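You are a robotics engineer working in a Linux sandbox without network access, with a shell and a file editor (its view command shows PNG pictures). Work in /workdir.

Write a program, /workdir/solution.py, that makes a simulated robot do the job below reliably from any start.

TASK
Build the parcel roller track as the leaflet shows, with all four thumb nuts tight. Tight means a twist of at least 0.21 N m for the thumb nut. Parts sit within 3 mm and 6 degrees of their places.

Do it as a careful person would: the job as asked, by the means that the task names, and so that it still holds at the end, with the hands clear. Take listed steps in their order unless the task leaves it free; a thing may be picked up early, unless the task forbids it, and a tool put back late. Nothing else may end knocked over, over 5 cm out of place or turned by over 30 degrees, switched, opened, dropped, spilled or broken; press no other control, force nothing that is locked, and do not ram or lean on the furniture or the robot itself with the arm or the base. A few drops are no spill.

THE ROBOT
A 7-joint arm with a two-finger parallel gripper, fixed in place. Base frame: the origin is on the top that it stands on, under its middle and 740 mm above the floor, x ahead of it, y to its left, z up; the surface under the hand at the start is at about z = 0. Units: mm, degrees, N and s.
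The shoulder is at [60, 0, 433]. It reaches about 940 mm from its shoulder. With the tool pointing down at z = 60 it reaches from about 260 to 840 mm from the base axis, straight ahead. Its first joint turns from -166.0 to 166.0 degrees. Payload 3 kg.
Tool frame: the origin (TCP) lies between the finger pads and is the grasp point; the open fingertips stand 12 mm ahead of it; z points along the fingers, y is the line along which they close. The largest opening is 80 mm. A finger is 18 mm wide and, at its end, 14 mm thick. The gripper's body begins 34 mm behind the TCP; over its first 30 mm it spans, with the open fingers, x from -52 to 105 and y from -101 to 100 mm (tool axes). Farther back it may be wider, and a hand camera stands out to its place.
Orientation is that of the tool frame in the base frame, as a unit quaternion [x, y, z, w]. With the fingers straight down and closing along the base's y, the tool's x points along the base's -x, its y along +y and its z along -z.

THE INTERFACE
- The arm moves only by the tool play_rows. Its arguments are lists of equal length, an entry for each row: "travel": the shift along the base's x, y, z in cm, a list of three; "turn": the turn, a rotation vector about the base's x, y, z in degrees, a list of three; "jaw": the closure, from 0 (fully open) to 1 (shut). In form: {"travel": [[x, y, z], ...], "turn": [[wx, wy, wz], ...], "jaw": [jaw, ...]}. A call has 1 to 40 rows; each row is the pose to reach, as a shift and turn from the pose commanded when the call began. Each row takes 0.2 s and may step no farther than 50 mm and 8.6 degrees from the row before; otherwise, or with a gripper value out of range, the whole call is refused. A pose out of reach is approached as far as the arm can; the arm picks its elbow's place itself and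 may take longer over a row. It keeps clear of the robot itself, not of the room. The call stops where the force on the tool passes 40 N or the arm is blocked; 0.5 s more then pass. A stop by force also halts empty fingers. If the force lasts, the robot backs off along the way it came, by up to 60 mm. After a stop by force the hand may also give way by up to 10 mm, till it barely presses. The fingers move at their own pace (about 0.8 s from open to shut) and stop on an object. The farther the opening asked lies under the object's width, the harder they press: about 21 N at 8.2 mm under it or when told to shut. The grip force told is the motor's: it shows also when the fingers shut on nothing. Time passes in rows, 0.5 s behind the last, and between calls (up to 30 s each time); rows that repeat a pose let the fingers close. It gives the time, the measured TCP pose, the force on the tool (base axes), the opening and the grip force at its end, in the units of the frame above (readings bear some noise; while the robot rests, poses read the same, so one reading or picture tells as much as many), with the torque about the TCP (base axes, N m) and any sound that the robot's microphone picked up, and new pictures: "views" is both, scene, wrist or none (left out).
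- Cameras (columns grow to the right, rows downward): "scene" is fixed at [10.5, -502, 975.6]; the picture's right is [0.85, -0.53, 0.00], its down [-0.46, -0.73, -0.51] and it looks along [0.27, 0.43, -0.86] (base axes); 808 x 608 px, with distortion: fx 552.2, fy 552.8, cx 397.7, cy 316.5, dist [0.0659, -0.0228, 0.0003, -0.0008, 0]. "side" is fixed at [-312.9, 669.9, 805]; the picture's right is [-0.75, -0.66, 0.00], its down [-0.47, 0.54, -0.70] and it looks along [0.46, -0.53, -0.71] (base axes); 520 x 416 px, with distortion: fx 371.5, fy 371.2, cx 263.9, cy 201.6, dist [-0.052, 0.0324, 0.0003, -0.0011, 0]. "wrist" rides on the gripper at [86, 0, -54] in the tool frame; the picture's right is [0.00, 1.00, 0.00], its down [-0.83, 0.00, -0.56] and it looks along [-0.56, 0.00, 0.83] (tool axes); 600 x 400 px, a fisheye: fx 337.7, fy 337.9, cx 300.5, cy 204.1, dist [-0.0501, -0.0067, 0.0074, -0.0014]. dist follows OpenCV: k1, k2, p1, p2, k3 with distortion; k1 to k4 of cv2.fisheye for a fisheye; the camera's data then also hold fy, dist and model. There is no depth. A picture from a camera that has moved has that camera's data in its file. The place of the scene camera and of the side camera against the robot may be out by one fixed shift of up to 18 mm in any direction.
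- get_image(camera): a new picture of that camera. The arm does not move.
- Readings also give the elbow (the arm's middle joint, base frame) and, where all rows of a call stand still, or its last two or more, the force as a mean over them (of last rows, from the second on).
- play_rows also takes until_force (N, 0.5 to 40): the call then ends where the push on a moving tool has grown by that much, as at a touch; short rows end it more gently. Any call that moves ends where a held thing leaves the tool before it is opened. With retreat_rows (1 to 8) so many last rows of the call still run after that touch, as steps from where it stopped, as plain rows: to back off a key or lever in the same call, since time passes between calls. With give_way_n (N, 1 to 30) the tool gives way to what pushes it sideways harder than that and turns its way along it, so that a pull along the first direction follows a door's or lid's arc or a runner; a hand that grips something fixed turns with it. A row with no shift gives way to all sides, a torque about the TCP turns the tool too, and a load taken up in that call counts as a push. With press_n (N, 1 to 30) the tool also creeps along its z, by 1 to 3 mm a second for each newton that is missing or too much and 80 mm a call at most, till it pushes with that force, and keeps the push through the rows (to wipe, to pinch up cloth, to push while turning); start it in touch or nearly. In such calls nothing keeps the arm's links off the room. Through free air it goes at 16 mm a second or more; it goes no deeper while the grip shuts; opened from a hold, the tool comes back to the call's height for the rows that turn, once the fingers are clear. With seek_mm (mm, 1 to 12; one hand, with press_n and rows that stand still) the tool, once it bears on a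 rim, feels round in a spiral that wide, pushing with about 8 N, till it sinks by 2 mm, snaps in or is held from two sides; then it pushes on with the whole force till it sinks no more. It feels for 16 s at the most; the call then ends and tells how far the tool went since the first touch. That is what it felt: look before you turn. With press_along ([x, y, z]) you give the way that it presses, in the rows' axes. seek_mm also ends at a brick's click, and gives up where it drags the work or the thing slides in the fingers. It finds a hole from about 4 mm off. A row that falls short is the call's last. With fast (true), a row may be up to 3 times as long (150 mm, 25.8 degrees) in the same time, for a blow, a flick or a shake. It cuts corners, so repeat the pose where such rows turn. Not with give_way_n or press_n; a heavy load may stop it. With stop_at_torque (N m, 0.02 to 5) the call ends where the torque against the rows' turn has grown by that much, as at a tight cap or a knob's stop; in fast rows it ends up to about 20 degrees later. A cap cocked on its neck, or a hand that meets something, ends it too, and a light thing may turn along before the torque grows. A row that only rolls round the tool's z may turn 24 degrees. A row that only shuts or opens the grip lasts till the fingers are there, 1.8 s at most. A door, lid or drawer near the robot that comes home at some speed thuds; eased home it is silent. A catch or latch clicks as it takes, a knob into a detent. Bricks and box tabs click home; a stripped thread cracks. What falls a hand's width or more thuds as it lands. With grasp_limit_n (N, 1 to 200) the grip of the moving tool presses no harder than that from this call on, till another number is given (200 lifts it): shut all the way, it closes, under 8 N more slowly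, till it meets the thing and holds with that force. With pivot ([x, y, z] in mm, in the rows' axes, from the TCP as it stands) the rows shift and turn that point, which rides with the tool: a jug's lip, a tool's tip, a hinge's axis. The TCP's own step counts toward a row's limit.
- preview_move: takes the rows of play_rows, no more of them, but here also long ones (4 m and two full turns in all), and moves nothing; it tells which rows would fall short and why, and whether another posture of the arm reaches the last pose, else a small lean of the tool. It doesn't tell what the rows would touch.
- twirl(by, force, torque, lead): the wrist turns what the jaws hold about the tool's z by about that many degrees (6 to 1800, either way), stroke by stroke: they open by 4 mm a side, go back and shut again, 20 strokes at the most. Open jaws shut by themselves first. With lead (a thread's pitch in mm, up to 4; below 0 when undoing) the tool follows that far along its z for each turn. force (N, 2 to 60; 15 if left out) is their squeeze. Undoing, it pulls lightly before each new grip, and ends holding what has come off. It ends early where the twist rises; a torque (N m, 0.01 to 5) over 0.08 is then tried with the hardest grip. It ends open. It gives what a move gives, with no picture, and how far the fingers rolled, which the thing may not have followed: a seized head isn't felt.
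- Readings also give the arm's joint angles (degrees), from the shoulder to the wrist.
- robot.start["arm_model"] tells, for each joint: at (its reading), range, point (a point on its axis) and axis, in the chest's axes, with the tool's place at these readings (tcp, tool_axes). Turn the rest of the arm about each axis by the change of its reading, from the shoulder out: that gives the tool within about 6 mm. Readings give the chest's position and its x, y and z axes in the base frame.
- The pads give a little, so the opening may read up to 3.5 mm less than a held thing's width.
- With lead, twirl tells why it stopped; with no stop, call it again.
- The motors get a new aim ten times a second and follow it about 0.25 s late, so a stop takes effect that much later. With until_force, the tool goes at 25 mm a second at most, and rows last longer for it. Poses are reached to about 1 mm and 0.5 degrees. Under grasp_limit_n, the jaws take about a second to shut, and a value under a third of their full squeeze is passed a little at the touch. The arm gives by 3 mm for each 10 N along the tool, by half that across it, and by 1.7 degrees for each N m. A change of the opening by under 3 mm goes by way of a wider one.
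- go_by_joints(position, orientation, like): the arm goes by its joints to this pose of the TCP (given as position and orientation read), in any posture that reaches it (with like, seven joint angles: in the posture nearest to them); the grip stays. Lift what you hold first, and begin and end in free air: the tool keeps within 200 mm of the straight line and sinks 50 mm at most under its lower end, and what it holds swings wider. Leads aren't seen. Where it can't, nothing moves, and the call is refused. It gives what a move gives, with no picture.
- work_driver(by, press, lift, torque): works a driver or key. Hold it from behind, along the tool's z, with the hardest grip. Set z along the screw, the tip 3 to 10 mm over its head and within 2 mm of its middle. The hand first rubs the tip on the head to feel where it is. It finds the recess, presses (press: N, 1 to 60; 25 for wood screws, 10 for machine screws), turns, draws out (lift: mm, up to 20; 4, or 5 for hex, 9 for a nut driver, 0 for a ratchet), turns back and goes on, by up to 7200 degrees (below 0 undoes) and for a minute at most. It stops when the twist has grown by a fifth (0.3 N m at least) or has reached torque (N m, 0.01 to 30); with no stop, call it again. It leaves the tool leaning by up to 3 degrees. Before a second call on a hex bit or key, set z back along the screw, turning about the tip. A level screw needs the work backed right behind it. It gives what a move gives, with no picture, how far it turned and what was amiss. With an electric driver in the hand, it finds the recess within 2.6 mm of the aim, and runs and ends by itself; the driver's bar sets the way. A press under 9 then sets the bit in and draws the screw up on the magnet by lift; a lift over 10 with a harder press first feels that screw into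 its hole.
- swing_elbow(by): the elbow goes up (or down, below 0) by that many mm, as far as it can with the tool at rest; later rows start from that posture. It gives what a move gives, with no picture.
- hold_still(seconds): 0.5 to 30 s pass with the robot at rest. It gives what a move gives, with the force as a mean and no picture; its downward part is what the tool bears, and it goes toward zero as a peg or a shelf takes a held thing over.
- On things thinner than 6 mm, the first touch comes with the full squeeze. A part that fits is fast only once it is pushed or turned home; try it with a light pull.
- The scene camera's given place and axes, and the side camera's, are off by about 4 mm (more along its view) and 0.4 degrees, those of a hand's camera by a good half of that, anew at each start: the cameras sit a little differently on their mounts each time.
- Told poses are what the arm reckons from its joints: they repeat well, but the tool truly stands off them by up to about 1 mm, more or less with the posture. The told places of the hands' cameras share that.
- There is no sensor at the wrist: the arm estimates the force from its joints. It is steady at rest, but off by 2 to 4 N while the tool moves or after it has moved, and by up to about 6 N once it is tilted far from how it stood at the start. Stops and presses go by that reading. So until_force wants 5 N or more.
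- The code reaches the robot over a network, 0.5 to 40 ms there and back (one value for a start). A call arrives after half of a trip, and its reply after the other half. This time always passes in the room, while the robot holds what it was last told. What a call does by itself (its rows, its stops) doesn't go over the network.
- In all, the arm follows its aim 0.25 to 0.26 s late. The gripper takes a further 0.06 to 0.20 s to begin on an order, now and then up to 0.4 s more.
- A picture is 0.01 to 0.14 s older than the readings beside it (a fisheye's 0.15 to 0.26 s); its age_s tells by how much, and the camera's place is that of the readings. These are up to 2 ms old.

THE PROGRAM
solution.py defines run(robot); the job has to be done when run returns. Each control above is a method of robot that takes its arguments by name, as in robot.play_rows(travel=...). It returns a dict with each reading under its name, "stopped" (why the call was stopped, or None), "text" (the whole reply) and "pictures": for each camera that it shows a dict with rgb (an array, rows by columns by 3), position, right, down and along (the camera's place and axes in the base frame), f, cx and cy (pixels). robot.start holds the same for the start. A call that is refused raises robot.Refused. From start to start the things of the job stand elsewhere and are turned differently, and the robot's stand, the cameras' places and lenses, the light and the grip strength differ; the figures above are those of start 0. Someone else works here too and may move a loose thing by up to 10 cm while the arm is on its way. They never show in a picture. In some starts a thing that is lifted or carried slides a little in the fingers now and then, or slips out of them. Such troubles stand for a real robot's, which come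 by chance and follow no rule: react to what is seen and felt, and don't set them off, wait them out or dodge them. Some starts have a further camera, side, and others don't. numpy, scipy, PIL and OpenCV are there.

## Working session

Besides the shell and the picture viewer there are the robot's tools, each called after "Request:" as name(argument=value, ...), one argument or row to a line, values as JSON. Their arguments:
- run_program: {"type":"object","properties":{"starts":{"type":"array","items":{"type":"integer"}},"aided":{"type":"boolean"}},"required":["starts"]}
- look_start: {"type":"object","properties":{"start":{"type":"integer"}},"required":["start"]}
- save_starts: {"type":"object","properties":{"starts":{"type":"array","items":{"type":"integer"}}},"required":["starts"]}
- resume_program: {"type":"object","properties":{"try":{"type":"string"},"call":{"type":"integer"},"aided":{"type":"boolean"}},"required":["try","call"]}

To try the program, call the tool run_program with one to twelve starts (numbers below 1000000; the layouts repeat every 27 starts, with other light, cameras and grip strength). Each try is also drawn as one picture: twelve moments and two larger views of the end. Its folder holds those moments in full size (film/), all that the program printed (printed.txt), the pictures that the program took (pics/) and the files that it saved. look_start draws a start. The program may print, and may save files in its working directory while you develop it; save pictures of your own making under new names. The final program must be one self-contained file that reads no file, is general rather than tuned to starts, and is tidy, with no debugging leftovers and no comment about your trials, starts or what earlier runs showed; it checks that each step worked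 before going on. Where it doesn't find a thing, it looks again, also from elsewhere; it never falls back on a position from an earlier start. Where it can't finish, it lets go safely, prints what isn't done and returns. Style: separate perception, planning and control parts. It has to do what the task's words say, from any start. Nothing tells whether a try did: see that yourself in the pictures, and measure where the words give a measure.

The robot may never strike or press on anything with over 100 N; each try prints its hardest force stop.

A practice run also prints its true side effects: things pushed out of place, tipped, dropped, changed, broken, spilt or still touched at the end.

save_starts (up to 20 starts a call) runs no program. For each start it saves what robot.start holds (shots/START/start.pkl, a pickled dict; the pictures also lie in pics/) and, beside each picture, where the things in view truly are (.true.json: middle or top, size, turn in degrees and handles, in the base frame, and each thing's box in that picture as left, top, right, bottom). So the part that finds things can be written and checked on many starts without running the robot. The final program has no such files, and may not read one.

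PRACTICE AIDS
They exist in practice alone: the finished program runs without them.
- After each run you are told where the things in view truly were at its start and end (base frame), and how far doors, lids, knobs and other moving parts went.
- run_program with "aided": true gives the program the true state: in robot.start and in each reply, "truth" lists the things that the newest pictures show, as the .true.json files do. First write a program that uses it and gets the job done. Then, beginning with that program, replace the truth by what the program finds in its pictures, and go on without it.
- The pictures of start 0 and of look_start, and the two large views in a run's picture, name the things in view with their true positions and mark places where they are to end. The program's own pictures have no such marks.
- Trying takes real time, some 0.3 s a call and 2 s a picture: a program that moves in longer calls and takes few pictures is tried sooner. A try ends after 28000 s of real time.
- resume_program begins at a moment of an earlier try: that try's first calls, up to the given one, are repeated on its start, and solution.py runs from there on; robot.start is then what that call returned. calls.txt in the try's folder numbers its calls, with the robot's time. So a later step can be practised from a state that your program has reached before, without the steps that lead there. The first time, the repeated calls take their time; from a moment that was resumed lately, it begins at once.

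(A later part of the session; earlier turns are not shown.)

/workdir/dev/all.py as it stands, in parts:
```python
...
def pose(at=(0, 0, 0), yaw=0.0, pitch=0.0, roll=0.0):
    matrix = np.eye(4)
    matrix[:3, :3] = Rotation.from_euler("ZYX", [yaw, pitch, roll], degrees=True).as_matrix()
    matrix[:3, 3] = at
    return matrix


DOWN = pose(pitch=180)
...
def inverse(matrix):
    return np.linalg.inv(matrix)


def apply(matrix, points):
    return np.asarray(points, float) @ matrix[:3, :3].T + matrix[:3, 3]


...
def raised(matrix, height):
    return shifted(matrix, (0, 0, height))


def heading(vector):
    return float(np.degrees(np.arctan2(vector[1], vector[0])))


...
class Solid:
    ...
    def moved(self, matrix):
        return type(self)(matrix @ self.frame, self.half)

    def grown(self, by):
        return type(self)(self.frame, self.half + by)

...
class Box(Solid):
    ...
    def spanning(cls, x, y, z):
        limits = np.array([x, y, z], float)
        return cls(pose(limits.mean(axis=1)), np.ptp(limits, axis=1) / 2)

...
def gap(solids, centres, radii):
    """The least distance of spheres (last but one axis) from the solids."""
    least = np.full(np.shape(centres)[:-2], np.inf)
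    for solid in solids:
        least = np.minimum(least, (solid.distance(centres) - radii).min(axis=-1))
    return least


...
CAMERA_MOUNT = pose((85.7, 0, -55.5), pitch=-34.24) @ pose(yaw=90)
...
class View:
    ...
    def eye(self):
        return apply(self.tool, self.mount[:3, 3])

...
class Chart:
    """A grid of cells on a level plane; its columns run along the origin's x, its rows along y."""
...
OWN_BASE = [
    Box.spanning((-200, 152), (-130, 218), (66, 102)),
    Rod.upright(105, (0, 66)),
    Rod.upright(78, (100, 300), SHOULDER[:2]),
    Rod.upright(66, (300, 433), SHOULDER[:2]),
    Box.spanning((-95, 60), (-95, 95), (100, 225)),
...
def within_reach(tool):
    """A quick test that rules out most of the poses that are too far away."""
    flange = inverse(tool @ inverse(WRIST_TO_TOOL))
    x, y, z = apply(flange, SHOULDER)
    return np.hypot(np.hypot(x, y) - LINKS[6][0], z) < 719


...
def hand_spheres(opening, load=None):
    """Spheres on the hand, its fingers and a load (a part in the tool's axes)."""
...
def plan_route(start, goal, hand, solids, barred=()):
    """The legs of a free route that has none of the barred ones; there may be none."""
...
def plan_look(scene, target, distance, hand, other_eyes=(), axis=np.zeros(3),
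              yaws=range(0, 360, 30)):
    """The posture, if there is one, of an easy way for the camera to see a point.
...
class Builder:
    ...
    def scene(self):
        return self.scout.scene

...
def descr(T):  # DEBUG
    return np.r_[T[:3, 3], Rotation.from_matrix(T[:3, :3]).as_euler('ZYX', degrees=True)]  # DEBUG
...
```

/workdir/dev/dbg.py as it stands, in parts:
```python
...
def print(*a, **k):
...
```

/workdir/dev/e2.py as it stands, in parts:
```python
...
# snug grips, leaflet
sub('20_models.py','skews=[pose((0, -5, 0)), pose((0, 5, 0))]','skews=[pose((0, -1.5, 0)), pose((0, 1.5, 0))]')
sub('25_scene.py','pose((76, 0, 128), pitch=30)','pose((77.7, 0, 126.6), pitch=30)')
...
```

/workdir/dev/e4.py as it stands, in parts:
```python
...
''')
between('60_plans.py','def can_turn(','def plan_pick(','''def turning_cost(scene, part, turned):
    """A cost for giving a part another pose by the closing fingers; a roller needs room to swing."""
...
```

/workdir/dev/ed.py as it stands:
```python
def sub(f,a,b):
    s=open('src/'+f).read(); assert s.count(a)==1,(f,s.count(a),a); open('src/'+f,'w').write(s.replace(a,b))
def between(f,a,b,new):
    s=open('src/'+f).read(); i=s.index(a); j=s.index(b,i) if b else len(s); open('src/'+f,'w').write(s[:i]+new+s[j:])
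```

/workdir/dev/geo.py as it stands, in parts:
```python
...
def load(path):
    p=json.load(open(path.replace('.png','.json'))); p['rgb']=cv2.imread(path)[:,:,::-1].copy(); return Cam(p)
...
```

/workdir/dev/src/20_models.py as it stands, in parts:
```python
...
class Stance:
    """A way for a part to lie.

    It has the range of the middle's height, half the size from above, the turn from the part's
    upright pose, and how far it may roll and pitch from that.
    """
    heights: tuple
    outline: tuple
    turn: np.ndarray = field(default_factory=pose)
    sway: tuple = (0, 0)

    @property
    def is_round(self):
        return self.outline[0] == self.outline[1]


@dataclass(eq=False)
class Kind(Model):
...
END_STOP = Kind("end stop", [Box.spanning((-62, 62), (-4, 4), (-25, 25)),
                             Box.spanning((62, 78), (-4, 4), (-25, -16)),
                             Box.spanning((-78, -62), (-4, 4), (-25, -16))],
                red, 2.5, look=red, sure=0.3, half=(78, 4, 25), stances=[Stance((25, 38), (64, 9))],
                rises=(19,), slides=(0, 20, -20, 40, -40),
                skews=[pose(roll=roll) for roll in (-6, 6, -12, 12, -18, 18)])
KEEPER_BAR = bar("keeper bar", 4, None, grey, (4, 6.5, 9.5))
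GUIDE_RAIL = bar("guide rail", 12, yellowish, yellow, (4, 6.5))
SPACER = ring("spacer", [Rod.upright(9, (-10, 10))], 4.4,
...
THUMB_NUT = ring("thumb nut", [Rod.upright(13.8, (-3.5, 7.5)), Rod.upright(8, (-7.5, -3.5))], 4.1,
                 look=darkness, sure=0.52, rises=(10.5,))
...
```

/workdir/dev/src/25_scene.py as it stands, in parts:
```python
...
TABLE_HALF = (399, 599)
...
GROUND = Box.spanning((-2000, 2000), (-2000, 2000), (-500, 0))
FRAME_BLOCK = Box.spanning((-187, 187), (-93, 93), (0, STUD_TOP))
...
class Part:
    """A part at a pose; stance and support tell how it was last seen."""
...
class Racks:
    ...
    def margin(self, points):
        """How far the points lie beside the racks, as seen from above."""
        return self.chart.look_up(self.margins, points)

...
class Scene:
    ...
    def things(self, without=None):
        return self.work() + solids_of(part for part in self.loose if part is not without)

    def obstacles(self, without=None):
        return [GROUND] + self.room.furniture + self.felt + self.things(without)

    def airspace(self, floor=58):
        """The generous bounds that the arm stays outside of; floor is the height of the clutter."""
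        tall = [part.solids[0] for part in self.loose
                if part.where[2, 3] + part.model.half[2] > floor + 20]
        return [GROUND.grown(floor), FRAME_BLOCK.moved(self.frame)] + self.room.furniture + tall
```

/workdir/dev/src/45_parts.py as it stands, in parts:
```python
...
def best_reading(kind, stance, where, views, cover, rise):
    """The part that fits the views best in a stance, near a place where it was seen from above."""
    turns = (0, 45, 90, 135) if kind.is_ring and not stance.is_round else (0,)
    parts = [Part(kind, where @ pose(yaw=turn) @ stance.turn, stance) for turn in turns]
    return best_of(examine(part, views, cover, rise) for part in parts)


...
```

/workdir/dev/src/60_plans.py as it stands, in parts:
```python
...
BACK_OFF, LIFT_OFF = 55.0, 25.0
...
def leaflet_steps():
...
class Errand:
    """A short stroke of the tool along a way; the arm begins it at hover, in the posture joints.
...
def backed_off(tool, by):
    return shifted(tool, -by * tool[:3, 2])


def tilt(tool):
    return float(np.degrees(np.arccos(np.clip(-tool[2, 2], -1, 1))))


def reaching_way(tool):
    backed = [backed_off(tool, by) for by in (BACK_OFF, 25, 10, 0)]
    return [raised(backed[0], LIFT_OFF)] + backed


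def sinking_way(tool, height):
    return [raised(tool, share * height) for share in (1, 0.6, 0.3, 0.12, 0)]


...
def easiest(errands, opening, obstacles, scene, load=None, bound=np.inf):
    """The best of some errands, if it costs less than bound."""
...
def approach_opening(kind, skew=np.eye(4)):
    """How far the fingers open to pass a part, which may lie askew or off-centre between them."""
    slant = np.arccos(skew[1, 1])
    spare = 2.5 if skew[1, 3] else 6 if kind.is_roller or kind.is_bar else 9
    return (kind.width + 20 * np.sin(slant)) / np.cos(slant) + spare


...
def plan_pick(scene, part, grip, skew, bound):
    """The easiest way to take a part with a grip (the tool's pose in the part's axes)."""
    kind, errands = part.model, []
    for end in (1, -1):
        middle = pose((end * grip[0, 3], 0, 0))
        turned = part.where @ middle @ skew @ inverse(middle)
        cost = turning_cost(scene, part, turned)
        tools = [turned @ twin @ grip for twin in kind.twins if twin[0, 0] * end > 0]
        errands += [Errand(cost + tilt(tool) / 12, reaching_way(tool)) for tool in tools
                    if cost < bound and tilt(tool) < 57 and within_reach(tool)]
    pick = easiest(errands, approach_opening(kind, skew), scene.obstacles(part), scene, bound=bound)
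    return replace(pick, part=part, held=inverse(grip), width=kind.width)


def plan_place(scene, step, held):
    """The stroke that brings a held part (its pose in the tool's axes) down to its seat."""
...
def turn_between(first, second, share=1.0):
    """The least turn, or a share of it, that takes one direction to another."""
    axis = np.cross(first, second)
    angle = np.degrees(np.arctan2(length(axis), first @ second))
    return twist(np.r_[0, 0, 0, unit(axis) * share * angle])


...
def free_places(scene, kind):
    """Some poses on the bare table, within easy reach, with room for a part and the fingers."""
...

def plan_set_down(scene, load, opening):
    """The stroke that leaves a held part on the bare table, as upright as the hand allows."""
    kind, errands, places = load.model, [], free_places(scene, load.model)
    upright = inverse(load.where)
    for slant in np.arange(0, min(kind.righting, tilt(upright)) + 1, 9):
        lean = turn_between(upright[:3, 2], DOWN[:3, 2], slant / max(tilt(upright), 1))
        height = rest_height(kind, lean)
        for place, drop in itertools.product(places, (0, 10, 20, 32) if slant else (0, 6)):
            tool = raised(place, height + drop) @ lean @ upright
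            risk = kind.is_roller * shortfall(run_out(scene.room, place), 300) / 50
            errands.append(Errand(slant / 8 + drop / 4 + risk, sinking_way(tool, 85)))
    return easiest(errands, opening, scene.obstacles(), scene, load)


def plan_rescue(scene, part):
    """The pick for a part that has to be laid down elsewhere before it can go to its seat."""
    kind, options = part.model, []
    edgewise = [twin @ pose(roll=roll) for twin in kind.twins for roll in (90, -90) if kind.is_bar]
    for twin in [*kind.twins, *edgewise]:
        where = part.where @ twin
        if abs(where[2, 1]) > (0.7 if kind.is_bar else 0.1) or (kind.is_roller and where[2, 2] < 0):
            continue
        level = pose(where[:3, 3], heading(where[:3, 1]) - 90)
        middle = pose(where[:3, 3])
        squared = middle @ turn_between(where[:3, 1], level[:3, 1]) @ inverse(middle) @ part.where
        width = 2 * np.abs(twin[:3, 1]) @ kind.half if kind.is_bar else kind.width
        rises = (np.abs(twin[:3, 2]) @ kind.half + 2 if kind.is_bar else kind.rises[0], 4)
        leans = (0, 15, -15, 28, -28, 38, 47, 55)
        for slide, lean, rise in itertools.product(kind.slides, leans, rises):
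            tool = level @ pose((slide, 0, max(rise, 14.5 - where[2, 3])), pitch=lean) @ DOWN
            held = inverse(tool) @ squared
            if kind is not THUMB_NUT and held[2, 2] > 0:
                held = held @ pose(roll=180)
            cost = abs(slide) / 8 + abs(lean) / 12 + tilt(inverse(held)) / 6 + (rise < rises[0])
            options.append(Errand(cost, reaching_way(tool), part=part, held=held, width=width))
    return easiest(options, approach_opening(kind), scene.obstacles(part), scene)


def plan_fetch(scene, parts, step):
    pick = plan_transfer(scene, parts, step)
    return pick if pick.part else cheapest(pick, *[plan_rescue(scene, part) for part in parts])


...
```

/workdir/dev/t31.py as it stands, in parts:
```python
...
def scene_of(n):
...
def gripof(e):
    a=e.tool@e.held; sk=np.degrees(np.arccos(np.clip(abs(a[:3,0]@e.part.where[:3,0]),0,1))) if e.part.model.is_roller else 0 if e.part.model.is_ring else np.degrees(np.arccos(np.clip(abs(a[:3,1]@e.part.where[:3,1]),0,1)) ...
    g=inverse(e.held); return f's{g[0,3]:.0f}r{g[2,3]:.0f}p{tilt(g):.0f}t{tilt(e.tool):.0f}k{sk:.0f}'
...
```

```bash
cd /workdir/dev; cat src/45_parts.py
```

```text
# ======================================================================================
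# Perception: the loose parts
# ======================================================================================

def part_template(kind, stance):
    """A part from above against each side of its surroundings."""
    half_length, half_width = stance.outline

    def round_template(x, y, yaw):
        radius, sector = np.hypot(x, y), np.round(np.arctan2(y, x) / np.pi * 3) % 6
        body = mean_over((radius > 5 * stance.is_round) & (radius < np.mean(stance.outline)))
        bore = 0.3 * stance.is_round * (body - mean_over(radius < 3.5))
        around = np.abs(radius - half_width - 6) < 3.5
        return [body + bore - mean_over(around & (sector == index)) for index in range(6)]

    def oblong_template(x, y, yaw):
        ends = oblong(np.abs(x) - half_length - 7, y, 5, half_width)
        quarter, beside = half_length / 2, half_width + 6
        return [mean_over(oblong(x - end * quarter, y, quarter, half_width))
                - 0.85 * mean_over(oblong(x - end * quarter, y - side * beside, quarter, 4))
                - 0.15 * mean_over(ends) for end in (-1, 1) for side in (-1, 1)]

    return round_template if kind.is_ring else oblong_template


def weakest(scores):
    return 0.85 * np.min(scores, axis=0) + 0.15 * np.mean(scores, axis=0)


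def guesses(kind, stance, area, half, views, cover):
    """The places in an area that look most like a part from above, the likeliest first."""
    reach = np.hypot(*stance.outline) + 14
    level = raised(area, np.mean(stance.heights) + kind.half[2] / 2)
    chart = Chart(level, half, np.clip(reach / 35, 1.5, 3.5))
    layer, seen = chart.mosaic(views, kind.look, cover)
    if not seen.any():
        return []
    _, nearest_seen = ndimage.distance_transform_edt(~seen, return_indices=True)
    layer = layer[tuple(nearest_seen)]
    yaws = [0] if kind.is_ring else np.arange(0, 180, 400 / reach)
    matches = chart.matches(layer, part_template(kind, stance), reach, yaws, 150, 12, weakest)
    return [raised(where, -kind.half[2] / 2) for score, where in matches if score > 0.12]


def overlaps(part, solids):
    """Whether much of a part lies in the solids or right under them."""
    points = apply(part.where, part.model.skin * (1, 1, 0))
    points = points + np.outer((0, 7, 14), (0, 0, 1))[:, None]
    return np.mean(np.min([solid.distance(points) for solid in solids], axis=(0, 1)) < 3) > 0.3


def leeway(stance, shift, rise, sway):
    """The range of a part's six shifts and turns, if its outline is known to within shift."""
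    turn = 0 if stance.is_round else np.degrees(shift / max(stance.outline[0] - 12, 18))
    to_part = np.abs(stance.turn[:3, :3].T)
    return np.r_[to_part @ (shift, shift, rise), to_part @ (*np.multiply(stance.sway, sway), turn)]


def likeness(part, views, cover):
    """How much a part's skin has the look of its kind."""
    points, shares = apply(part.where, part.model.skin * (1, 1, abs(part.where[2, 2]))), [0.0]
    reach = 15 * part.model.is_ring
    patch = Chart(pose(), (1.3 * reach,) * 2, 1.3).points
    for view in views:
        shares += [part.model.look(view.colours(view.project(point + patch)))[reach, reach]
                   for point in points[view.shows(points, cover)]]
    return float(np.mean(shares))


def examine(part, views, cover, rise):
    """The part as the views show it, near a rough pose whose height may be off by rise."""
    kind, stance = part.model, part.stance

    def improved(best, start, extent):
        found = fit(kind, scan(kind, start, views, extent, cover), views,
                    np.minimum(leeway(stance, 5, rise / 2, 1), 5), cover)
        is_better = found.support > best.support and found.where[2, 3] > stance.heights[0] - 4
        return found if is_better else best

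    best = Fit(part.where, 0.0, None)
    best = improved(best, part.where, leeway(stance, 7, rise, max(stance.sway) > 8))
    if kind.is_bar:
        best = improved(best, part.where, leeway(stance, 3, 0, 0))
        best = improved(best, best.where, (45, 0, 0, 0, 0, 0))
    else:
        stretch = 1 if kind.is_ring else (2, 0.7, 1, 1, 1, 0.6)
        best = improved(best, part.where, leeway(stance, 12, 0, 0) * stretch)
    best = improved(best, best.where, leeway(stance, 2.5, rise / 2, 0.7))
    part = Part(kind, best.where, stance)
    part.support = best.support * (likeness(part, views, cover) > 0.22)
    return part


def views_of(part, views, cover):
    """The views that show a part's ends best."""
    chosen = [view for end in part.model.ends for view in best_views(
        views, part.where @ pose(end), 3 if part.model.is_ring else 2, cover)]
    return [view for view in views if view in chosen]


def distinct(parts):
    """The parts, best first, without those that lie where a better one does."""
    kept = []
    for part in sorted(parts, key=lambda part: -part.support):
        if not any(overlaps(part, other.solids) for other in kept):
            kept.append(part)
    return kept


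def best_reading(kind, stance, where, views, cover, rise):
    """The part that fits the views best in a stance, near a place where it was seen from above."""
    turns = (0, 45, 90, 135) if kind.is_ring and not stance.is_round else (0,)
    parts = [Part(kind, where @ pose(yaw=turn) @ stance.turn, stance) for turn in turns]
    return best_of(examine(part, views, cover, rise) for part in parts)


def rolled_bar(kind, where, views, cover):
    """The bar that fits the views best near a line (the x axis of a pose), however it is rolled."""
    for rolls in (range(0, 180, 30), (0, -15, 15)):
        starts = [scan(kind, where @ pose(roll=roll), views, (0, 13, 13, 8, 0, 0), cover)
                  for roll in rolls]
        where = best_of(fit(kind, start, views, (0, 3, 3, 8, 1.5, 1), cover, (6, 4, 3, 2))
                        for start in starts).where
        where = scan(kind, where, views, (60, 0, 0, 0, 0, 0), cover)
    found = fit(kind, where, views, (3, 2, 2, 5, 1, 1), cover)
    part = Part(kind, found.where @ pose(roll=180 * (found.where[2, 2] < 0)), kind.stances[-1])
    part.support = found.support * (likeness(part, views, cover) > 0.5 and found.where[2, 3] > -2)
    return part


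def recognise(part, views, cover):
    """A part as close views show it, which may lie otherwise than it seemed to from afar."""
    kind, found = part.model, examine(part, views, cover, 5)
    if kind.is_bar and (part.stance is not kind.stances[0] or found.support < kind.sure):
        other = rolled_bar(kind, part.where, views, cover)
        found = other if other.support > found.support + 0.03 else found
    for stance in kind.stances if kind.is_ring else ():
        low, high = stance.heights
        if stance is not part.stance and low - 8 < part.where[2, 3] < high + 6:
            other = best_reading(kind, stance, pose(part.where[:3, 3]), views, cover, 5)
            found = other if other.support > found.support + 0.04 else found
    return found


def find_parts(kind, count, area, half, views, cover, known):
    """Up to count parts of a kind in an area of the table, other than the known solids."""
    found, sure = [], []
    for stance in kind.stances:
        tries = count - len(sure) + 5
        for where in guesses(kind, stance, area, half, views, cover):
            if overlaps(Part(kind, where), known + solids_of(sure)):
                continue
            hiding = cover + [solid for solid in known
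                              if solid.distance(where[:3, 3]) < kind.half[0] + 30]
            chosen = views_of(Part(kind, where), views, hiding)
            part = best_reading(kind, stance, where, chosen, hiding, np.ptp(stance.heights) / 2)
            if part.support > 0.8 * kind.sure and not overlaps(part, known):
                found = distinct(found + [part])
            sure, tries = [part for part in found if part.support > kind.sure], tries - 1
            if len(sure) == count:
                return sure
            if tries == 0:
                break
    return found[:count]


def line_merits(view, ends, count, tint):
    """For straight lines (pairs of ends), how well some points on each lie on a picture's edges."""
    pixels = view.project(np.linspace(ends[:, 0], ends[:, 1], count, axis=1))
    return np.maximum(agreement(view, pixels, unit(np.gradient(pixels, axis=1)), 1, tint), 0)


def long_edges(view, area, tint):
    """The ends of a view's strongest edges that are as long as a bar, drawn on an area's plane."""
    lines, merits, ends = np.array([[(-300, y, 0), (300, y, 0)] for y in range(-200, 200, 2)]), [], []
    for yaw in np.arange(0, 180, 0.75):
        turned = apply(area @ pose(yaw=yaw), lines)
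        means = ndimage.uniform_filter1d(line_merits(view, turned, 61, tint), 37, mode="constant")
        shares = means.argmax(axis=1)[:, None, None] / 60 + [[-0.3], [0.3]]
        ends.append(turned[:, :1] + shares * (turned[:, 1:] - turned[:, :1]))
        merits.append(means.max(axis=1))
    merits = np.array(merits)
    peaks = merits == ndimage.maximum_filter(merits, (7, 5))
    return np.array(ends)[peaks][np.argsort(-merits[peaks])[:25]]


def find_propped_bars(kind, area, views, leaflet, cover, known):
    """Bars that lie anyhow on top of other things, by the long edges that the views agree on."""
    views = best_views(views, raised(area, 100), 4)
    page = Chart(leaflet @ pose((74, 0, 128), pitch=-60), (162, 222), 2).points.reshape(-1, 3)
    clutter = Model("known things", known, step=1.5)
    masked = [view.blind_to(np.vstack([page, clutter.edges(view.eye)[0]])) for view in views]
    heights, lines = np.array(list(itertools.product(range(0, 116, 3), repeat=2))), []
    for view in masked[:2]:
        for rays in long_edges(view, raised(area, 50), kind.tint) - view.eye:
            ends = view.eye + rays * ((heights - view.eye[2]) / rays[:, 2])[..., None]
            merits = sum(np.sqrt(line_merits(other, ends, 36, kind.tint).mean(axis=1))
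                         for other in masked)
            lines.append((merits.max(), ends[merits.argmax()]))
    found = []
    for _, (first, second) in sorted(lines, key=lambda line: -line[0])[:6]:
        slope = np.degrees(np.arcsin(unit(first - second)[2]))
        line = pose((first + second) / 2, heading(second - first), slope)
        found.append(rolled_bar(kind, line, views, cover))
    cores = [solid.grown(-3) for solid in known]
    return [part for part in found if part.support > 0.9 * kind.sure and not overlaps(part, cores)]


def fit_held(load, view):
    """The pose in the tool's axes of a part that may have shifted or swung between the fingers."""
    kind, expected = load.model, view.tool @ load.where
    lengthwise, roll = (0 if kind.is_bar else 1), (0 if kind.is_roller else 0.3)
    prior = (lengthwise, 0.3, 1, roll, 1, 0 if kind.is_ring else 0.3)
    found = fit(kind, expected, [view], prior)
    slid, swung = (9 * lengthwise, 0, 0, 0, 0, 0), (7 * lengthwise, 0, 7, 0, 14, 0)
    askew = np.multiply((0, 2, 0, 0, 0, 2.5), kind.is_roller)
    for _ in range(2):
        for extent, margin in ((slid, 0.02), (askew, 0.03), (swung, 0.05)):
            other = fit(kind, scan(kind, expected, [view], extent), [view], prior)
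            found = other if other.support > found.support + margin else found
        expected = found.where
    return Part(kind, inverse(view.tool) @ found.where, support=found.support)


def fit_seated(kind, seat, views, cover):
    """A part that should be at its seat, but may have stuck above it."""
    height = 14 if kind.is_ring else 5
    prior = (1, 1, 2, 0, 0, 0) if kind.is_ring else (1, 1, 2, 0 if kind.is_roller else 2, 1.5, 0.5)
    near = fit(kind, seat, views, prior, cover)
    extent = (0, 0, height, 0, 0 if kind.is_ring else np.degrees(height / kind.half[0]), 0)
    far = fit(kind, scan(kind, raised(seat, height), views, extent, cover), views, prior, cover)
    found = far if far.support > near.support + 0.02 else near
    part = Part(kind, found.where, kind.stances[0])
    has_its_look = ramp(likeness(part, views, cover), *((0.1, 0.3) if kind.is_ring else (0.35, 0.6)))
    part.support = found.support * (0.4 + 0.6 * has_its_look)
    return part
```

```bash
cd /workdir/dev; cat t31a.log t31b.log; cat src/30_views.py | sed -n 95,255p; grep -n "GROUND" src/*.py
```

```text
0 1 3 7 9 11 11 16 5 13 12 2 1 9 4 6 2 1/120(3) 1/120(2) 5/90(7) 6/120(4) 24s
1 2 6 5 7 12 11 14 5 10 12 2 1 7 3 11 2 2/120(4) 1/120(2) 5/120(6) 3/120(4) 15s
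2 7 27s-22r8p0t13k0 14 25s-0r4p24t25k40 9 12 13 6 10 9 2 2 10 4 6 2 1/120(2) 1/120(2) 8/60(9) 4/120(5) 37s
3 1 1 3 12 8 9 12 5 10 9 1 1 7 4 10 2 1/120(2) 1/120(2) 5/90(7) 4/120(4) 19s
4 1 3 12 20s-0r4p24t24k15 10 11 9 4 7 6 1 1 5 3 6 2 1/120(2) 1/120(2) 4/120(6) 3/120(3) 18s
pulled
5 1 2 3 11 10 10 10 5 7 6 1 1 9 6 2 3 1/120(2) 1/120(2) 6/120(6) 8/120(4) 30s
6 1 2 6 8 8 10 14 6 11 10 1 1 9 6 5 1 1/120(2) 1/90(4) 9/60(9) 7/120(5) 23s
7 1 4 7 11 9 12 16 6 14 10 1 1 9 3 6 2 1/120(3) 1/120(2) 6/60(12) 4/120(5) 19s
14 1 2 3 37s-22r11p24t30k15 9 10 9 5 5 6 1 2 6 6 5 3 1/120(2) 1/120(2) 4/120(5) 1/120(2) 26s
15 1 2 4 13 10 12 11 4 8 14 1 1 6 4 5 1 1/120(2) 1/120(2) 6/120(6) 5/120(3) 16s
16 1 3 4 6 10 8 13 7 8 10 1 1 5 7 3 3 1/120(2) 3/120(2) 7/120(6) 11/120(4) 23s
17 4 5 5 4 12 15 19s-43r8p0t12k0 1 7 12 4 7 3 11 3 9 3/120(5) 9/60(13) 12/120(2) 13/120(2) 51s
18 1 3 5 7 10 11 11 5 10 10 1 1 6 5 7 2 1/120(2) 1/120(2) 8/90(8) 4/120(5) 21s
19 7 1 3 13 10 10 10 3 7 9 1 3 6 4 4 2 1/120(2) 1/120(2) 4/120(5) 2/120(2) 21s
20 1 2 6 6 13 14 27s0r11p0t24k0 4 8 10 1 1 9 4 4 1 1/120(2) 1/120(2) 5/90(7) 4/120(3) 25s

    STEP = 0.5

    def __init__(self, view, model, where, reach, cover=()):
        self.view, self.reach = view, reach
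        eye = apply(inverse(where), view.eye)
        points, directions = model.edges(eye)
        seen = view.shows(apply(where, points), cover)
        self.points, self.directions = points[seen], directions[seen]
        self.pixels = view.project(apply(where, self.points))
        ahead = view.project(apply(where, self.points + 0.1 * self.directions))
        self.tangents = unit(ahead - self.pixels)
        self.normals = self.tangents[:, ::-1] * (-1, 1)
        self.offsets = np.arange(-reach, reach + 0.01, self.STEP)
        self.contrast, self.strength = self.measure(model.tint)

    def measure(self, tint):
        if not len(self.points):
            return np.zeros((2, 0, len(self.offsets)))
        across = np.arange(-self.reach - 2, self.reach + 2.01, self.STEP)
        line = self.pixels[:, None] + across[:, None] * self.normals[:, None]
        colours = np.mean([self.view.colours(line + slide * self.tangents[:, None])
                           for slide in (-1.2, 0, 1.2)], axis=0)
        contrast = length(colours[:, 6:-2] - colours[:, 2:-6])
        relative = contrast / (length(colours[:, 4:-4]) + 40)
        strength = relative / (relative + 0.12)
        if tint is not None:
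            share = tint(colours)
            strength *= 0.15 + 0.85 * np.maximum(share[:, 8:], share[:, :-8])
        return contrast, strength

    def slopes(self, where):
        """How far the points move across their edges for each mm and degree of the pose."""
        moved = self.view.project([apply(where @ step, self.points) for step in SMALL_STEPS])
        return ((moved - self.pixels) * self.normals).sum(axis=-1).T / 0.05

    def nearest_edges(self):
        """For each point, the offset of the most likely edge in the picture, and its weight."""
        left, middle, right = self.contrast[:, :-2], self.contrast[:, 1:-1], self.contrast[:, 2:]
        merit = np.where((middle >= left) & (middle > right), self.strength[:, 1:-1], 0)
        nearness = np.exp(-(self.offsets[1:-1] / self.reach) ** 2)
        pick = np.arange(len(merit)), (merit * nearness).argmax(axis=1)
        curve = np.minimum(left[pick] - 2 * middle[pick] + right[pick], -1e-6)
        fine = np.clip(0.5 * (left[pick] - right[pick]) / curve, -0.5, 0.5)
        return self.offsets[1:-1][pick[1]] + fine * self.STEP, merit[pick]


@dataclass
class Fit:
    where: np.ndarray
    support: float
    spread: np.ndarray


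def best_of(finds):
    return max(finds, key=lambda found: found.support)


def robust_step(rows, offsets, weights, prior, drift, scale):
    """A least-squares step that discounts stray edges and is held back by a prior."""
    stiffness = np.diag(1 / np.maximum(prior, 1e-4) ** 2)
    step = np.zeros(len(prior))
    for width in np.array([3, 2, 1.4, 1, 1]) * scale:
        trust = weights / (1 + ((offsets - rows @ step) / width) ** 2) ** 2
        normal = rows.T @ (rows * trust[:, None]) + stiffness
        step = np.linalg.solve(normal, rows.T @ (trust * offsets) - stiffness @ drift)
    return step, np.sqrt(np.diag(np.linalg.inv(normal)))


def visible_traces(model, where, views, reach, cover):
    traces = [Trace(view, model, where, reach, cover) for view in views]
    return [trace for trace in traces if len(trace.points)]


def edge_support(model, where, views, cover=()):
    """The mean strength of the edges that lie where the model has them."""
    found = [trace.nearest_edges() for trace in visible_traces(model, where, views, 2, cover)]
    if not found:
        return 0.0
    offsets, weights = (np.concatenate(column) for column in zip(*found))
    return float(np.mean(weights * np.exp(-(offsets / 1.3) ** 2)))


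def agreement(view, pixels, tangents, blur, tint):
    """How strong the picture's edges are at some pixels, in the directions given."""
    found = cv2.remap(view.edges(blur, tint), np.float32(pixels), None, cv2.INTER_LINEAR)
    return (found[..., 0] * (tangents[..., 1] ** 2 - tangents[..., 0] ** 2)
            - found[..., 1] * 2 * tangents[..., 0] * tangents[..., 1])


def alignment(view, points, directions, poses, blur, tint=None):
    """For each of many poses, how well some points on a model's edges lie on the picture's."""
    def pixels_of(spots, frames):
        return view.project(spots @ frames[..., :3, :3].swapaxes(-1, -2) + frames[..., None, :3, 3])

    pixels = pixels_of(points, poses)
    tangents = unit(pixels_of(points + directions, poses) - pixels)
    return agreement(view, pixels, tangents, blur, tint).sum(axis=1)


def scan(model, where, views, extent, cover=()):
    """The best pose on a grid of shifts and turns; extent gives the range of each of the six."""
    traces = visible_traces(model, where, views, 1, cover)
    if not traces:
        return where
    rows = np.vstack([trace.slopes(where) for trace in traces])
    pixel_range = np.percentile(np.abs(rows), 97, axis=0) * extent
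    for stride in (2, 3, 4, 6, 9, 14, 20):
        counts = np.ceil(pixel_range / stride).astype(int)
        if np.prod(2 * counts + 1) < 1500:
            break
    poses = where @ twist(np.array(list(itertools.product(
        *[np.linspace(-size, size, 2 * count + 1) for size, count in zip(extent, counts)]))))
    merit = 0.0
    for trace in traces:
        some = slice(None, None, 1 + len(rows) // 300)
        merit += alignment(trace.view, trace.points[some], trace.directions[some], poses,
                           stride / 2, model.tint)
    return poses[merit.argmax()]


def fit(model, where, views, prior, cover=(), reaches=(6, 4, 3, 2, 2)):
    """Moves the model onto the pictures' edges; prior tells how unsure each of the six is."""
    prior, drift = np.array(prior, float), np.zeros(6)
    spread = prior
    for reach in reaches:
        traces = visible_traces(model, where, views, reach, cover)
        if not traces:
            return Fit(where, 0.0, prior)
        rows = np.vstack([trace.slopes(where) for trace in traces])
        offsets, weights = (np.concatenate(column)
                            for column in zip(*[trace.nearest_edges() for trace in traces]))
        step, spread = robust_step(rows, offsets, weights, prior, drift, reach / 2.5)
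        where, drift = where @ twist(step), drift + step
    return Fit(where, edge_support(model, where, views, cover), spread)


class Calibration:
    """The camera's true mount and its white balance, from the open fingers in its pictures."""

    def __init__(self, views):
        own = [view.from_pose(np.eye(4)) for view in views]
        for view in own:
            view.cover = []
        starts = [pose(CAMERA_MOUNT[:3, 2] * depth) for depth in range(-18, 19, 6)]
        rough = [scan(OPEN_FINGERS, start, own, (7, 8, 6, 0, 0, 0)) for start in starts]
        prior = (3, 3, 3, 0.25, 0.25, 0.25)
        found = best_of(fit(OPEN_FINGERS, where, own, prior) for where in rough)
        if found.support < 0.5:
            raise Trouble("the hand camera does not show the fingers")
        self.mount = inverse(found.where) @ CAMERA_MOUNT
        whites = np.vstack([view.colours(view.project(apply(found.where, FINGER_WHITE)))[:, None]
                            for view in own])[:, 0]
        whites = whites[whites.max(axis=1) <= np.median(whites.max(axis=1))]
        self.gain = np.float32(np.median(whites.mean(axis=1, keepdims=True) / whites, axis=0))

    def correct(self, view):
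        view.mount, view.image, view.fields = self.mount, view.image * self.gain, {}
        return view


src/25_scene.py:17:GROUND = Box.spanning((-2000, 2000), (-2000, 2000), (-500, 0))
src/25_scene.py:109:        return [GROUND] + self.room.furniture + self.felt + self.things(without)
src/25_scene.py:115:        return [GROUND.grown(floor), FRAME_BLOCK.moved(self.frame)] + self.room.furniture + tall
src/75_scout.py:27:        airspace = self.scene.airspace() if self.scene else [GROUND.grown(200)]
src/75_scout.py:43:        views += self.look_from(lookouts, [GROUND.grown(100)] + room.furniture)
```

```bash
cd /workdir/dev; export OMP_NUM_THREADS=1; cp -r src src_bak_s13; python3 - <<'E'
from ed import *
sub('25_scene.py','''    @property
    def cover(self):''','''    def ground(self, height):
        """The table up to a height; the air is free only past its edge on the robot's side."""
        return Box.spanning((-TABLE_HALF[0] - 3, 2000), (-2000, 2000), (-500, height)).moved(
            self.table)

    @property
    def cover(self):''')
sub('25_scene.py','return [GROUND] + self.room.furniture','return [self.room.ground(0)] + self.room.furniture')
sub('25_scene.py','return [GROUND.grown(floor), FRAME_BLOCK.moved(self.frame)] + self.room.furniture + tall',
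 'return [self.room.ground(floor), FRAME_BLOCK.moved(self.frame)] + self.room.furniture + tall')
sub('20_models.py','''                red, 2.5, look=red, sure=0.3, half=(78, 4, 25), stances=[Stance((25, 38), (64, 9))],
                rises=(19,), slides=(0, 20, -20, 40, -40),''','''                red, 2.5, look=red, sure=0.3, half=(78, 4, 25),
                stances=[Stance((25, 38), (64, 9)), Stance((4, 16), (62, 25), pose(roll=90), (4, 3)),
                         Stance((12, 36), (62, 24), pose(roll=90), (25, 12)),
                         Stance((36, 62), (62, 24), pose(roll=90), (25, 12))],
                rises=(19, 24), slides=(0, 20, -20, 40, -40),''')
sub('20_models.py','''    @property
    def skin(self):''','''    @property
    def is_square_edged(self):
        return not (self.is_ring or self.is_roller)

    @property
    def skin(self):''')
sub('45_parts.py','''    level = raised(area, np.mean(stance.heights) + kind.half[2] / 2)
    chart = Chart(level, half,''','''    depth = np.abs(stance.turn[2, :3]) @ kind.half / 2
    chart = Chart(raised(area, np.mean(stance.heights) + depth), half,''')
sub('45_parts.py','raised(where, -kind.half[2] / 2) for score','raised(where, -depth) for score')
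sub('45_parts.py','''    turns = (0, 45, 90, 135) if kind.is_ring and not stance.is_round else (0,)
''','''    turns = (0, 45, 90, 135) if kind.is_ring and not stance.is_round else (0,)
    turns = (0, 180) if kind is END_STOP and stance is not kind.stances[0] else turns
''')
sub('45_parts.py','''    for stance in kind.stances if kind.is_ring else ():
        low, high = stance.heights
        if stance is not part.stance and low - 8 < part.where[2, 3] < high + 6:
            other = best_reading(kind, stance, pose(part.where[:3, 3]), views, cover, 5)
''','''    level = pose(part.where[:3, 3], 0 if kind.is_ring else heading(part.where[:3, 0]))
    for stance in kind.stances if kind.is_ring or kind is END_STOP else ():
        low, high = stance.heights
        if stance is not part.stance and low - 8 < part.where[2, 3] < high + 6:
            other = best_reading(kind, stance, level, views, cover, 5)
''')
sub('60_plans.py','''    backed = [backed_off(tool, by) for by in (BACK_OFF, 25, 10, 0)]
    return [raised(backed[0], LIFT_OFF)] + backed''','''    backed = [backed_off(tool, by) for by in (BACK_OFF, 25, 10, 0)]
    return [raised(backed[0], LIFT_OFF + 3 * max(tilt(tool) - 60, 0))] + backed''')
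sub('60_plans.py','''                    if cost < bound and tilt(tool) < 57 and within_reach(tool)]''','''                    if cost < bound and tilt(tool) < steepest and within_reach(tool)]''')
sub('60_plans.py','''    kind, errands = part.model, []
    for end in (1, -1):''','''    kind, errands = part.model, []
    steepest = 100 if kind is END_STOP else 57
    for end in (1, -1):''')
sub('60_plans.py','''def plan_set_down(scene, load, opening):
    """The stroke that leaves a held part on the bare table, as upright as the hand allows."""
    kind, errands, places = load.model, [], free_places(scene, load.model)
    upright = inverse(load.where)
''','''def plan_overhang(scene, load, opening):
    """The stroke that lays the end stop flat, its top beyond the table's edge and free to grip."""
    errands, grip = [], pose((0, 0, END_STOP.rises[-1])) @ DOWN
    for y, twin in itertools.product(range(-480, 481, 30), END_STOP.twins):
        laid = Part(END_STOP, scene.room.table @ pose((8 - TABLE_HALF[0], y, 4), 90, roll=-90) @ twin)
        tool, (centres, radii) = laid.where @ inverse(load.where), laid.spheres
        room = min(gap(scene.things() + OWN_BASE, centres, radii),
                   (scene.racks.margin(centres) - radii).min())
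        if tilt(tool) < 60 and room > 15:
            regrip = plan_pick(scene, laid, grip, np.eye(4), np.inf)
            errands.append(Errand(regrip.cost, sinking_way(tool, 85)))
    return easiest(errands, opening, scene.obstacles(), scene, load)


def plan_set_down(scene, load, opening):
    """The stroke that leaves a held part on the bare table, as upright as the hand allows."""
    upright = inverse(load.where)
    if load.model is END_STOP and tilt(upright) > 60:
        return plan_overhang(scene, load, opening)
    kind, errands, places = load.model, [], free_places(scene, load.model)
''')
between('60_plans.py','''def plan_rescue(scene, part):''','''def plan_fetch(scene, parts, step):''','''def plan_rescue(scene, part):
    """The pick for a part that has to be laid down elsewhere before it can go to its seat."""
    kind, options, is_square = part.model, [], part.model.is_square_edged
    edgewise = [twin @ pose(roll=roll) for twin in kind.twins for roll in (90, -90) if is_square]
    for twin in [*kind.twins, *edgewise]:
        where = part.where @ twin
        if abs(where[2, 1]) > (0.7 if is_square else 0.1) or (kind.is_roller and where[2, 2] < 0):
            continue
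        level = pose(where[:3, 3], heading(where[:3, 1]) - 90)
        middle = pose(where[:3, 3])
        squared = middle @ turn_between(where[:3, 1], level[:3, 1]) @ inverse(middle) @ part.where
        width = 2 * np.abs(twin[:3, 1]) @ kind.half if is_square else kind.width
        rises = (np.abs(twin[:3, 2]) @ kind.half + 2 if is_square else kind.rises[0], 4)
        leans = (0, 15, -15, 28, -28, 38, 47, 55)
        for slide, lean, rise in itertools.product(kind.slides, leans, rises):
            tool = level @ pose((slide, 0, max(rise, 14.5 - where[2, 3])), pitch=lean) @ DOWN
            held = inverse(tool) @ squared
            if kind not in (THUMB_NUT, END_STOP) and held[2, 2] > 0:
                held = held @ pose(roll=180)
            cost = abs(slide) / 8 + abs(lean) / 12 + tilt(inverse(held)) / 6 + (rise < rises[0])
            options.append(Errand(cost, reaching_way(tool), part=part, held=held, width=width))
    extra = max([0] + [option.width - kind.width for option in options])
    return easiest(options, approach_opening(kind) + extra, scene.obstacles(part), scene)


''')
E
grep -n "def between" -A8 ed.py; grep -n "def plan_fetch" -B3 -A3 src/60_plans.py; python3 build.py dbg.py
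cat > t92.py <<'E'
from t31 import *
for n in map(int,sys.argv[1:]):
    sc=scene_of(54+n); step=[s for s in leaflet_steps() if s.kind is END_STOP][0]; t=time.time()
    sc.loose=[p for p in sc.loose if p.model is not END_STOP and not p.model.is_roller]
    pl=free_places(sc,END_STOP); p=Part(END_STOP,raised(pl[0],4)@pose(roll=90)); 
    e=plan_fetch(sc,[p],step); t1=time.time()
    d=plan_set_down(sc,Part(END_STOP,e.held),e.opening); t2=time.time()
    q=Part(END_STOP,d.tool@e.held); g=plan_fetch(sc,[q],step); t3=time.time()
    pc=plan_place(sc,step,g.held); H=hand_spheres(17)
    lk=plan_look(sc,q.where[:3,3],150,H,[apply(g.hover,CAMERA_MOUNT[:3,3])],q.where[:3,0])
    r1=plan_route(lk,g.joints,H,sc.airspace()); r2=plan_route(g.joints,pc.joints,hand_spheres(8,Part(END_STOP,g.held)),sc.airspace())
    print(n,f'{e.cost:.0f} {e.opening} {d.cost:.0f}',descr(q.where).round(),f'{g.cost:.0f}',gripof(g),g.joints.round(),f'{pc.cost:.0f}',len(r1),len(r2),f'{t1-t:.0f} {t2-t1:.0f} {t3-t2:.0f}',flush=True)
E
cat t31a.log t31b.log | tail -16; python3 t92.py 0 5 12 13 20 26
```

```text
3:def between(f,a,b,new):
4-    s=open('src/'+f).read(); i=s.index(a); j=s.index(b,i) if b else len(s); open('src/'+f,'w').write(s[:i]+new+s[j:])
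291-    return easiest(options, approach_opening(kind) + extra, scene.obstacles(part), scene)
292-
293-
294:def plan_fetch(scene, parts, step):
295-    pick = plan_transfer(scene, parts, step)
296-    return pick if pick.part else cheapest(pick, *[plan_rescue(scene, part) for part in parts])
297-
3 1 1 3 12 8 9 12 5 10 9 1 1 7 4 10 2 1/120(2) 1/120(2) 5/90(7) 4/120(4) 19s
4 1 3 12 20s-0r4p24t24k15 10 11 9 4 7 6 1 1 5 3 6 2 1/120(2) 1/120(2) 4/120(6) 3/120(3) 18s
pulled
5 1 2 3 11 10 10 10 5 7 6 1 1 9 6 2 3 1/120(2) 1/120(2) 6/120(6) 8/120(4) 30s
6 1 2 6 8 8 10 14 6 11 10 1 1 9 6 5 1 1/120(2) 1/90(4) 9/60(9) 7/120(5) 23s
7 1 4 7 11 9 12 16 6 14 10 1 1 9 3 6 2 1/120(3) 1/120(2) 6/60(12) 4/120(5) 19s
8 1 1 5 5 10 8 46s0r11p24t27k49 4 8 10 2 3 7 4 5 2 1/120(2) 1/120(2) 5/120(6) 13/120(3) 30s
14 1 2 3 37s-22r11p24t30k15 9 10 9 5 5 6 1 2 6 6 5 3 1/120(2) 1/120(2) 4/120(5) 1/120(2) 26s
15 1 2 4 13 10 12 11 4 8 14 1 1 6 4 5 1 1/120(2) 1/120(2) 6/120(6) 5/120(3) 16s
16 1 3 4 6 10 8 13 7 8 10 1 1 5 7 3 3 1/120(2) 3/120(2) 7/120(6) 11/120(4) 23s
17 4 5 5 4 12 15 19s-43r8p0t12k0 1 7 12 4 7 3 11 3 9 3/120(5) 9/60(13) 12/120(2) 13/120(2) 51s
18 1 3 5 7 10 11 11 5 10 10 1 1 6 5 7 2 1/120(2) 1/120(2) 8/90(8) 4/120(5) 21s
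19 7 1 3 13 10 10 10 3 7 9 1 3 6 4 4 2 1/120(2) 1/120(2) 4/120(5) 2/120(2) 21s
20 1 2 6 6 13 14 27s0r11p0t24k0 4 8 10 1 1 9 4 4 1 1/120(2) 1/120(2) 5/90(7) 4/120(3) 25s
21 1 2 5 10 10 11 11 5 11 9 1 1 9 4 5 2 1/120(2) 1/120(2) 9/90(8) 7/120(5) 19s
22 1 2 5 6 9 10 11 4 10 9 3 3 8 10 5 2 1/120(2) 1/120(2) 5/90(7) 6/120(4) 24s
0 17 59.0 14 [-97. 415.   4. -90.   0.  90.] 23 s-0r24p0t90k0 [ 140.   65.   -2.   85.  -44.  112. -112.] 4 2 2 1 1 1
5 17 59.0 13 [-147.  384.    4.  -90.    0.   90.] 23 s-0r24p0t90k0 [ 145.   68.   -1.   78.  -40.  117. -112.] 4 2 2 2 1 1
12 17 59.0 14 [-97. 375.   4. -90.  -0.  90.] 22 s-0r24p0t90k0 [ 144.   62.   -3.   92.  -40.  109. -108.] 4 2 2 1 0 1
13 17 59.0 14 [ 197.  333.    4. -135.    0.   90.] 22 s-0r24p0t90k0 [  98.   58.    1.  101.  -39.  108. -102.] 4 2 2 2 1 1
20 17 59.0 14 [ 212.  345.    4. -135.   -0.   90.] 23 s-0r24p0t90k0 [  99.   59.   -3.   99.  -39.  106. -106.] 4 2 3 2 1 1
26 17 59.0 14 [-96. 404.   4. -90.   0.  90.] 23 s-0r24p0t90k0 [ 140.   64.   -1.   87.  -44.  112. -110.] 4 2 2 1 1 1
```

```bash
cd /workdir/dev; python3 - <<'E'
import cv2,glob,numpy as np
ims=[]
for i in (3,5,12,13,17,20,24,26,9,14,22,23):
    f=sorted(glob.glob(f'/workdir/shots/{i}/pics/*scene.png'))[0]; im=cv2.resize(cv2.imread(f),(400,300),interpolation=cv2.INTER_AREA); cv2.putText(im,str(i),(5,25),0,0.8,(0,255,255),2); ims.append(im)
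cv2.imwrite('/workdir/v/a.png',np.vstack([np.hstack(ims[k:k+4]) for k in (0,4,8)]))
E
```

```text
(no output)
```

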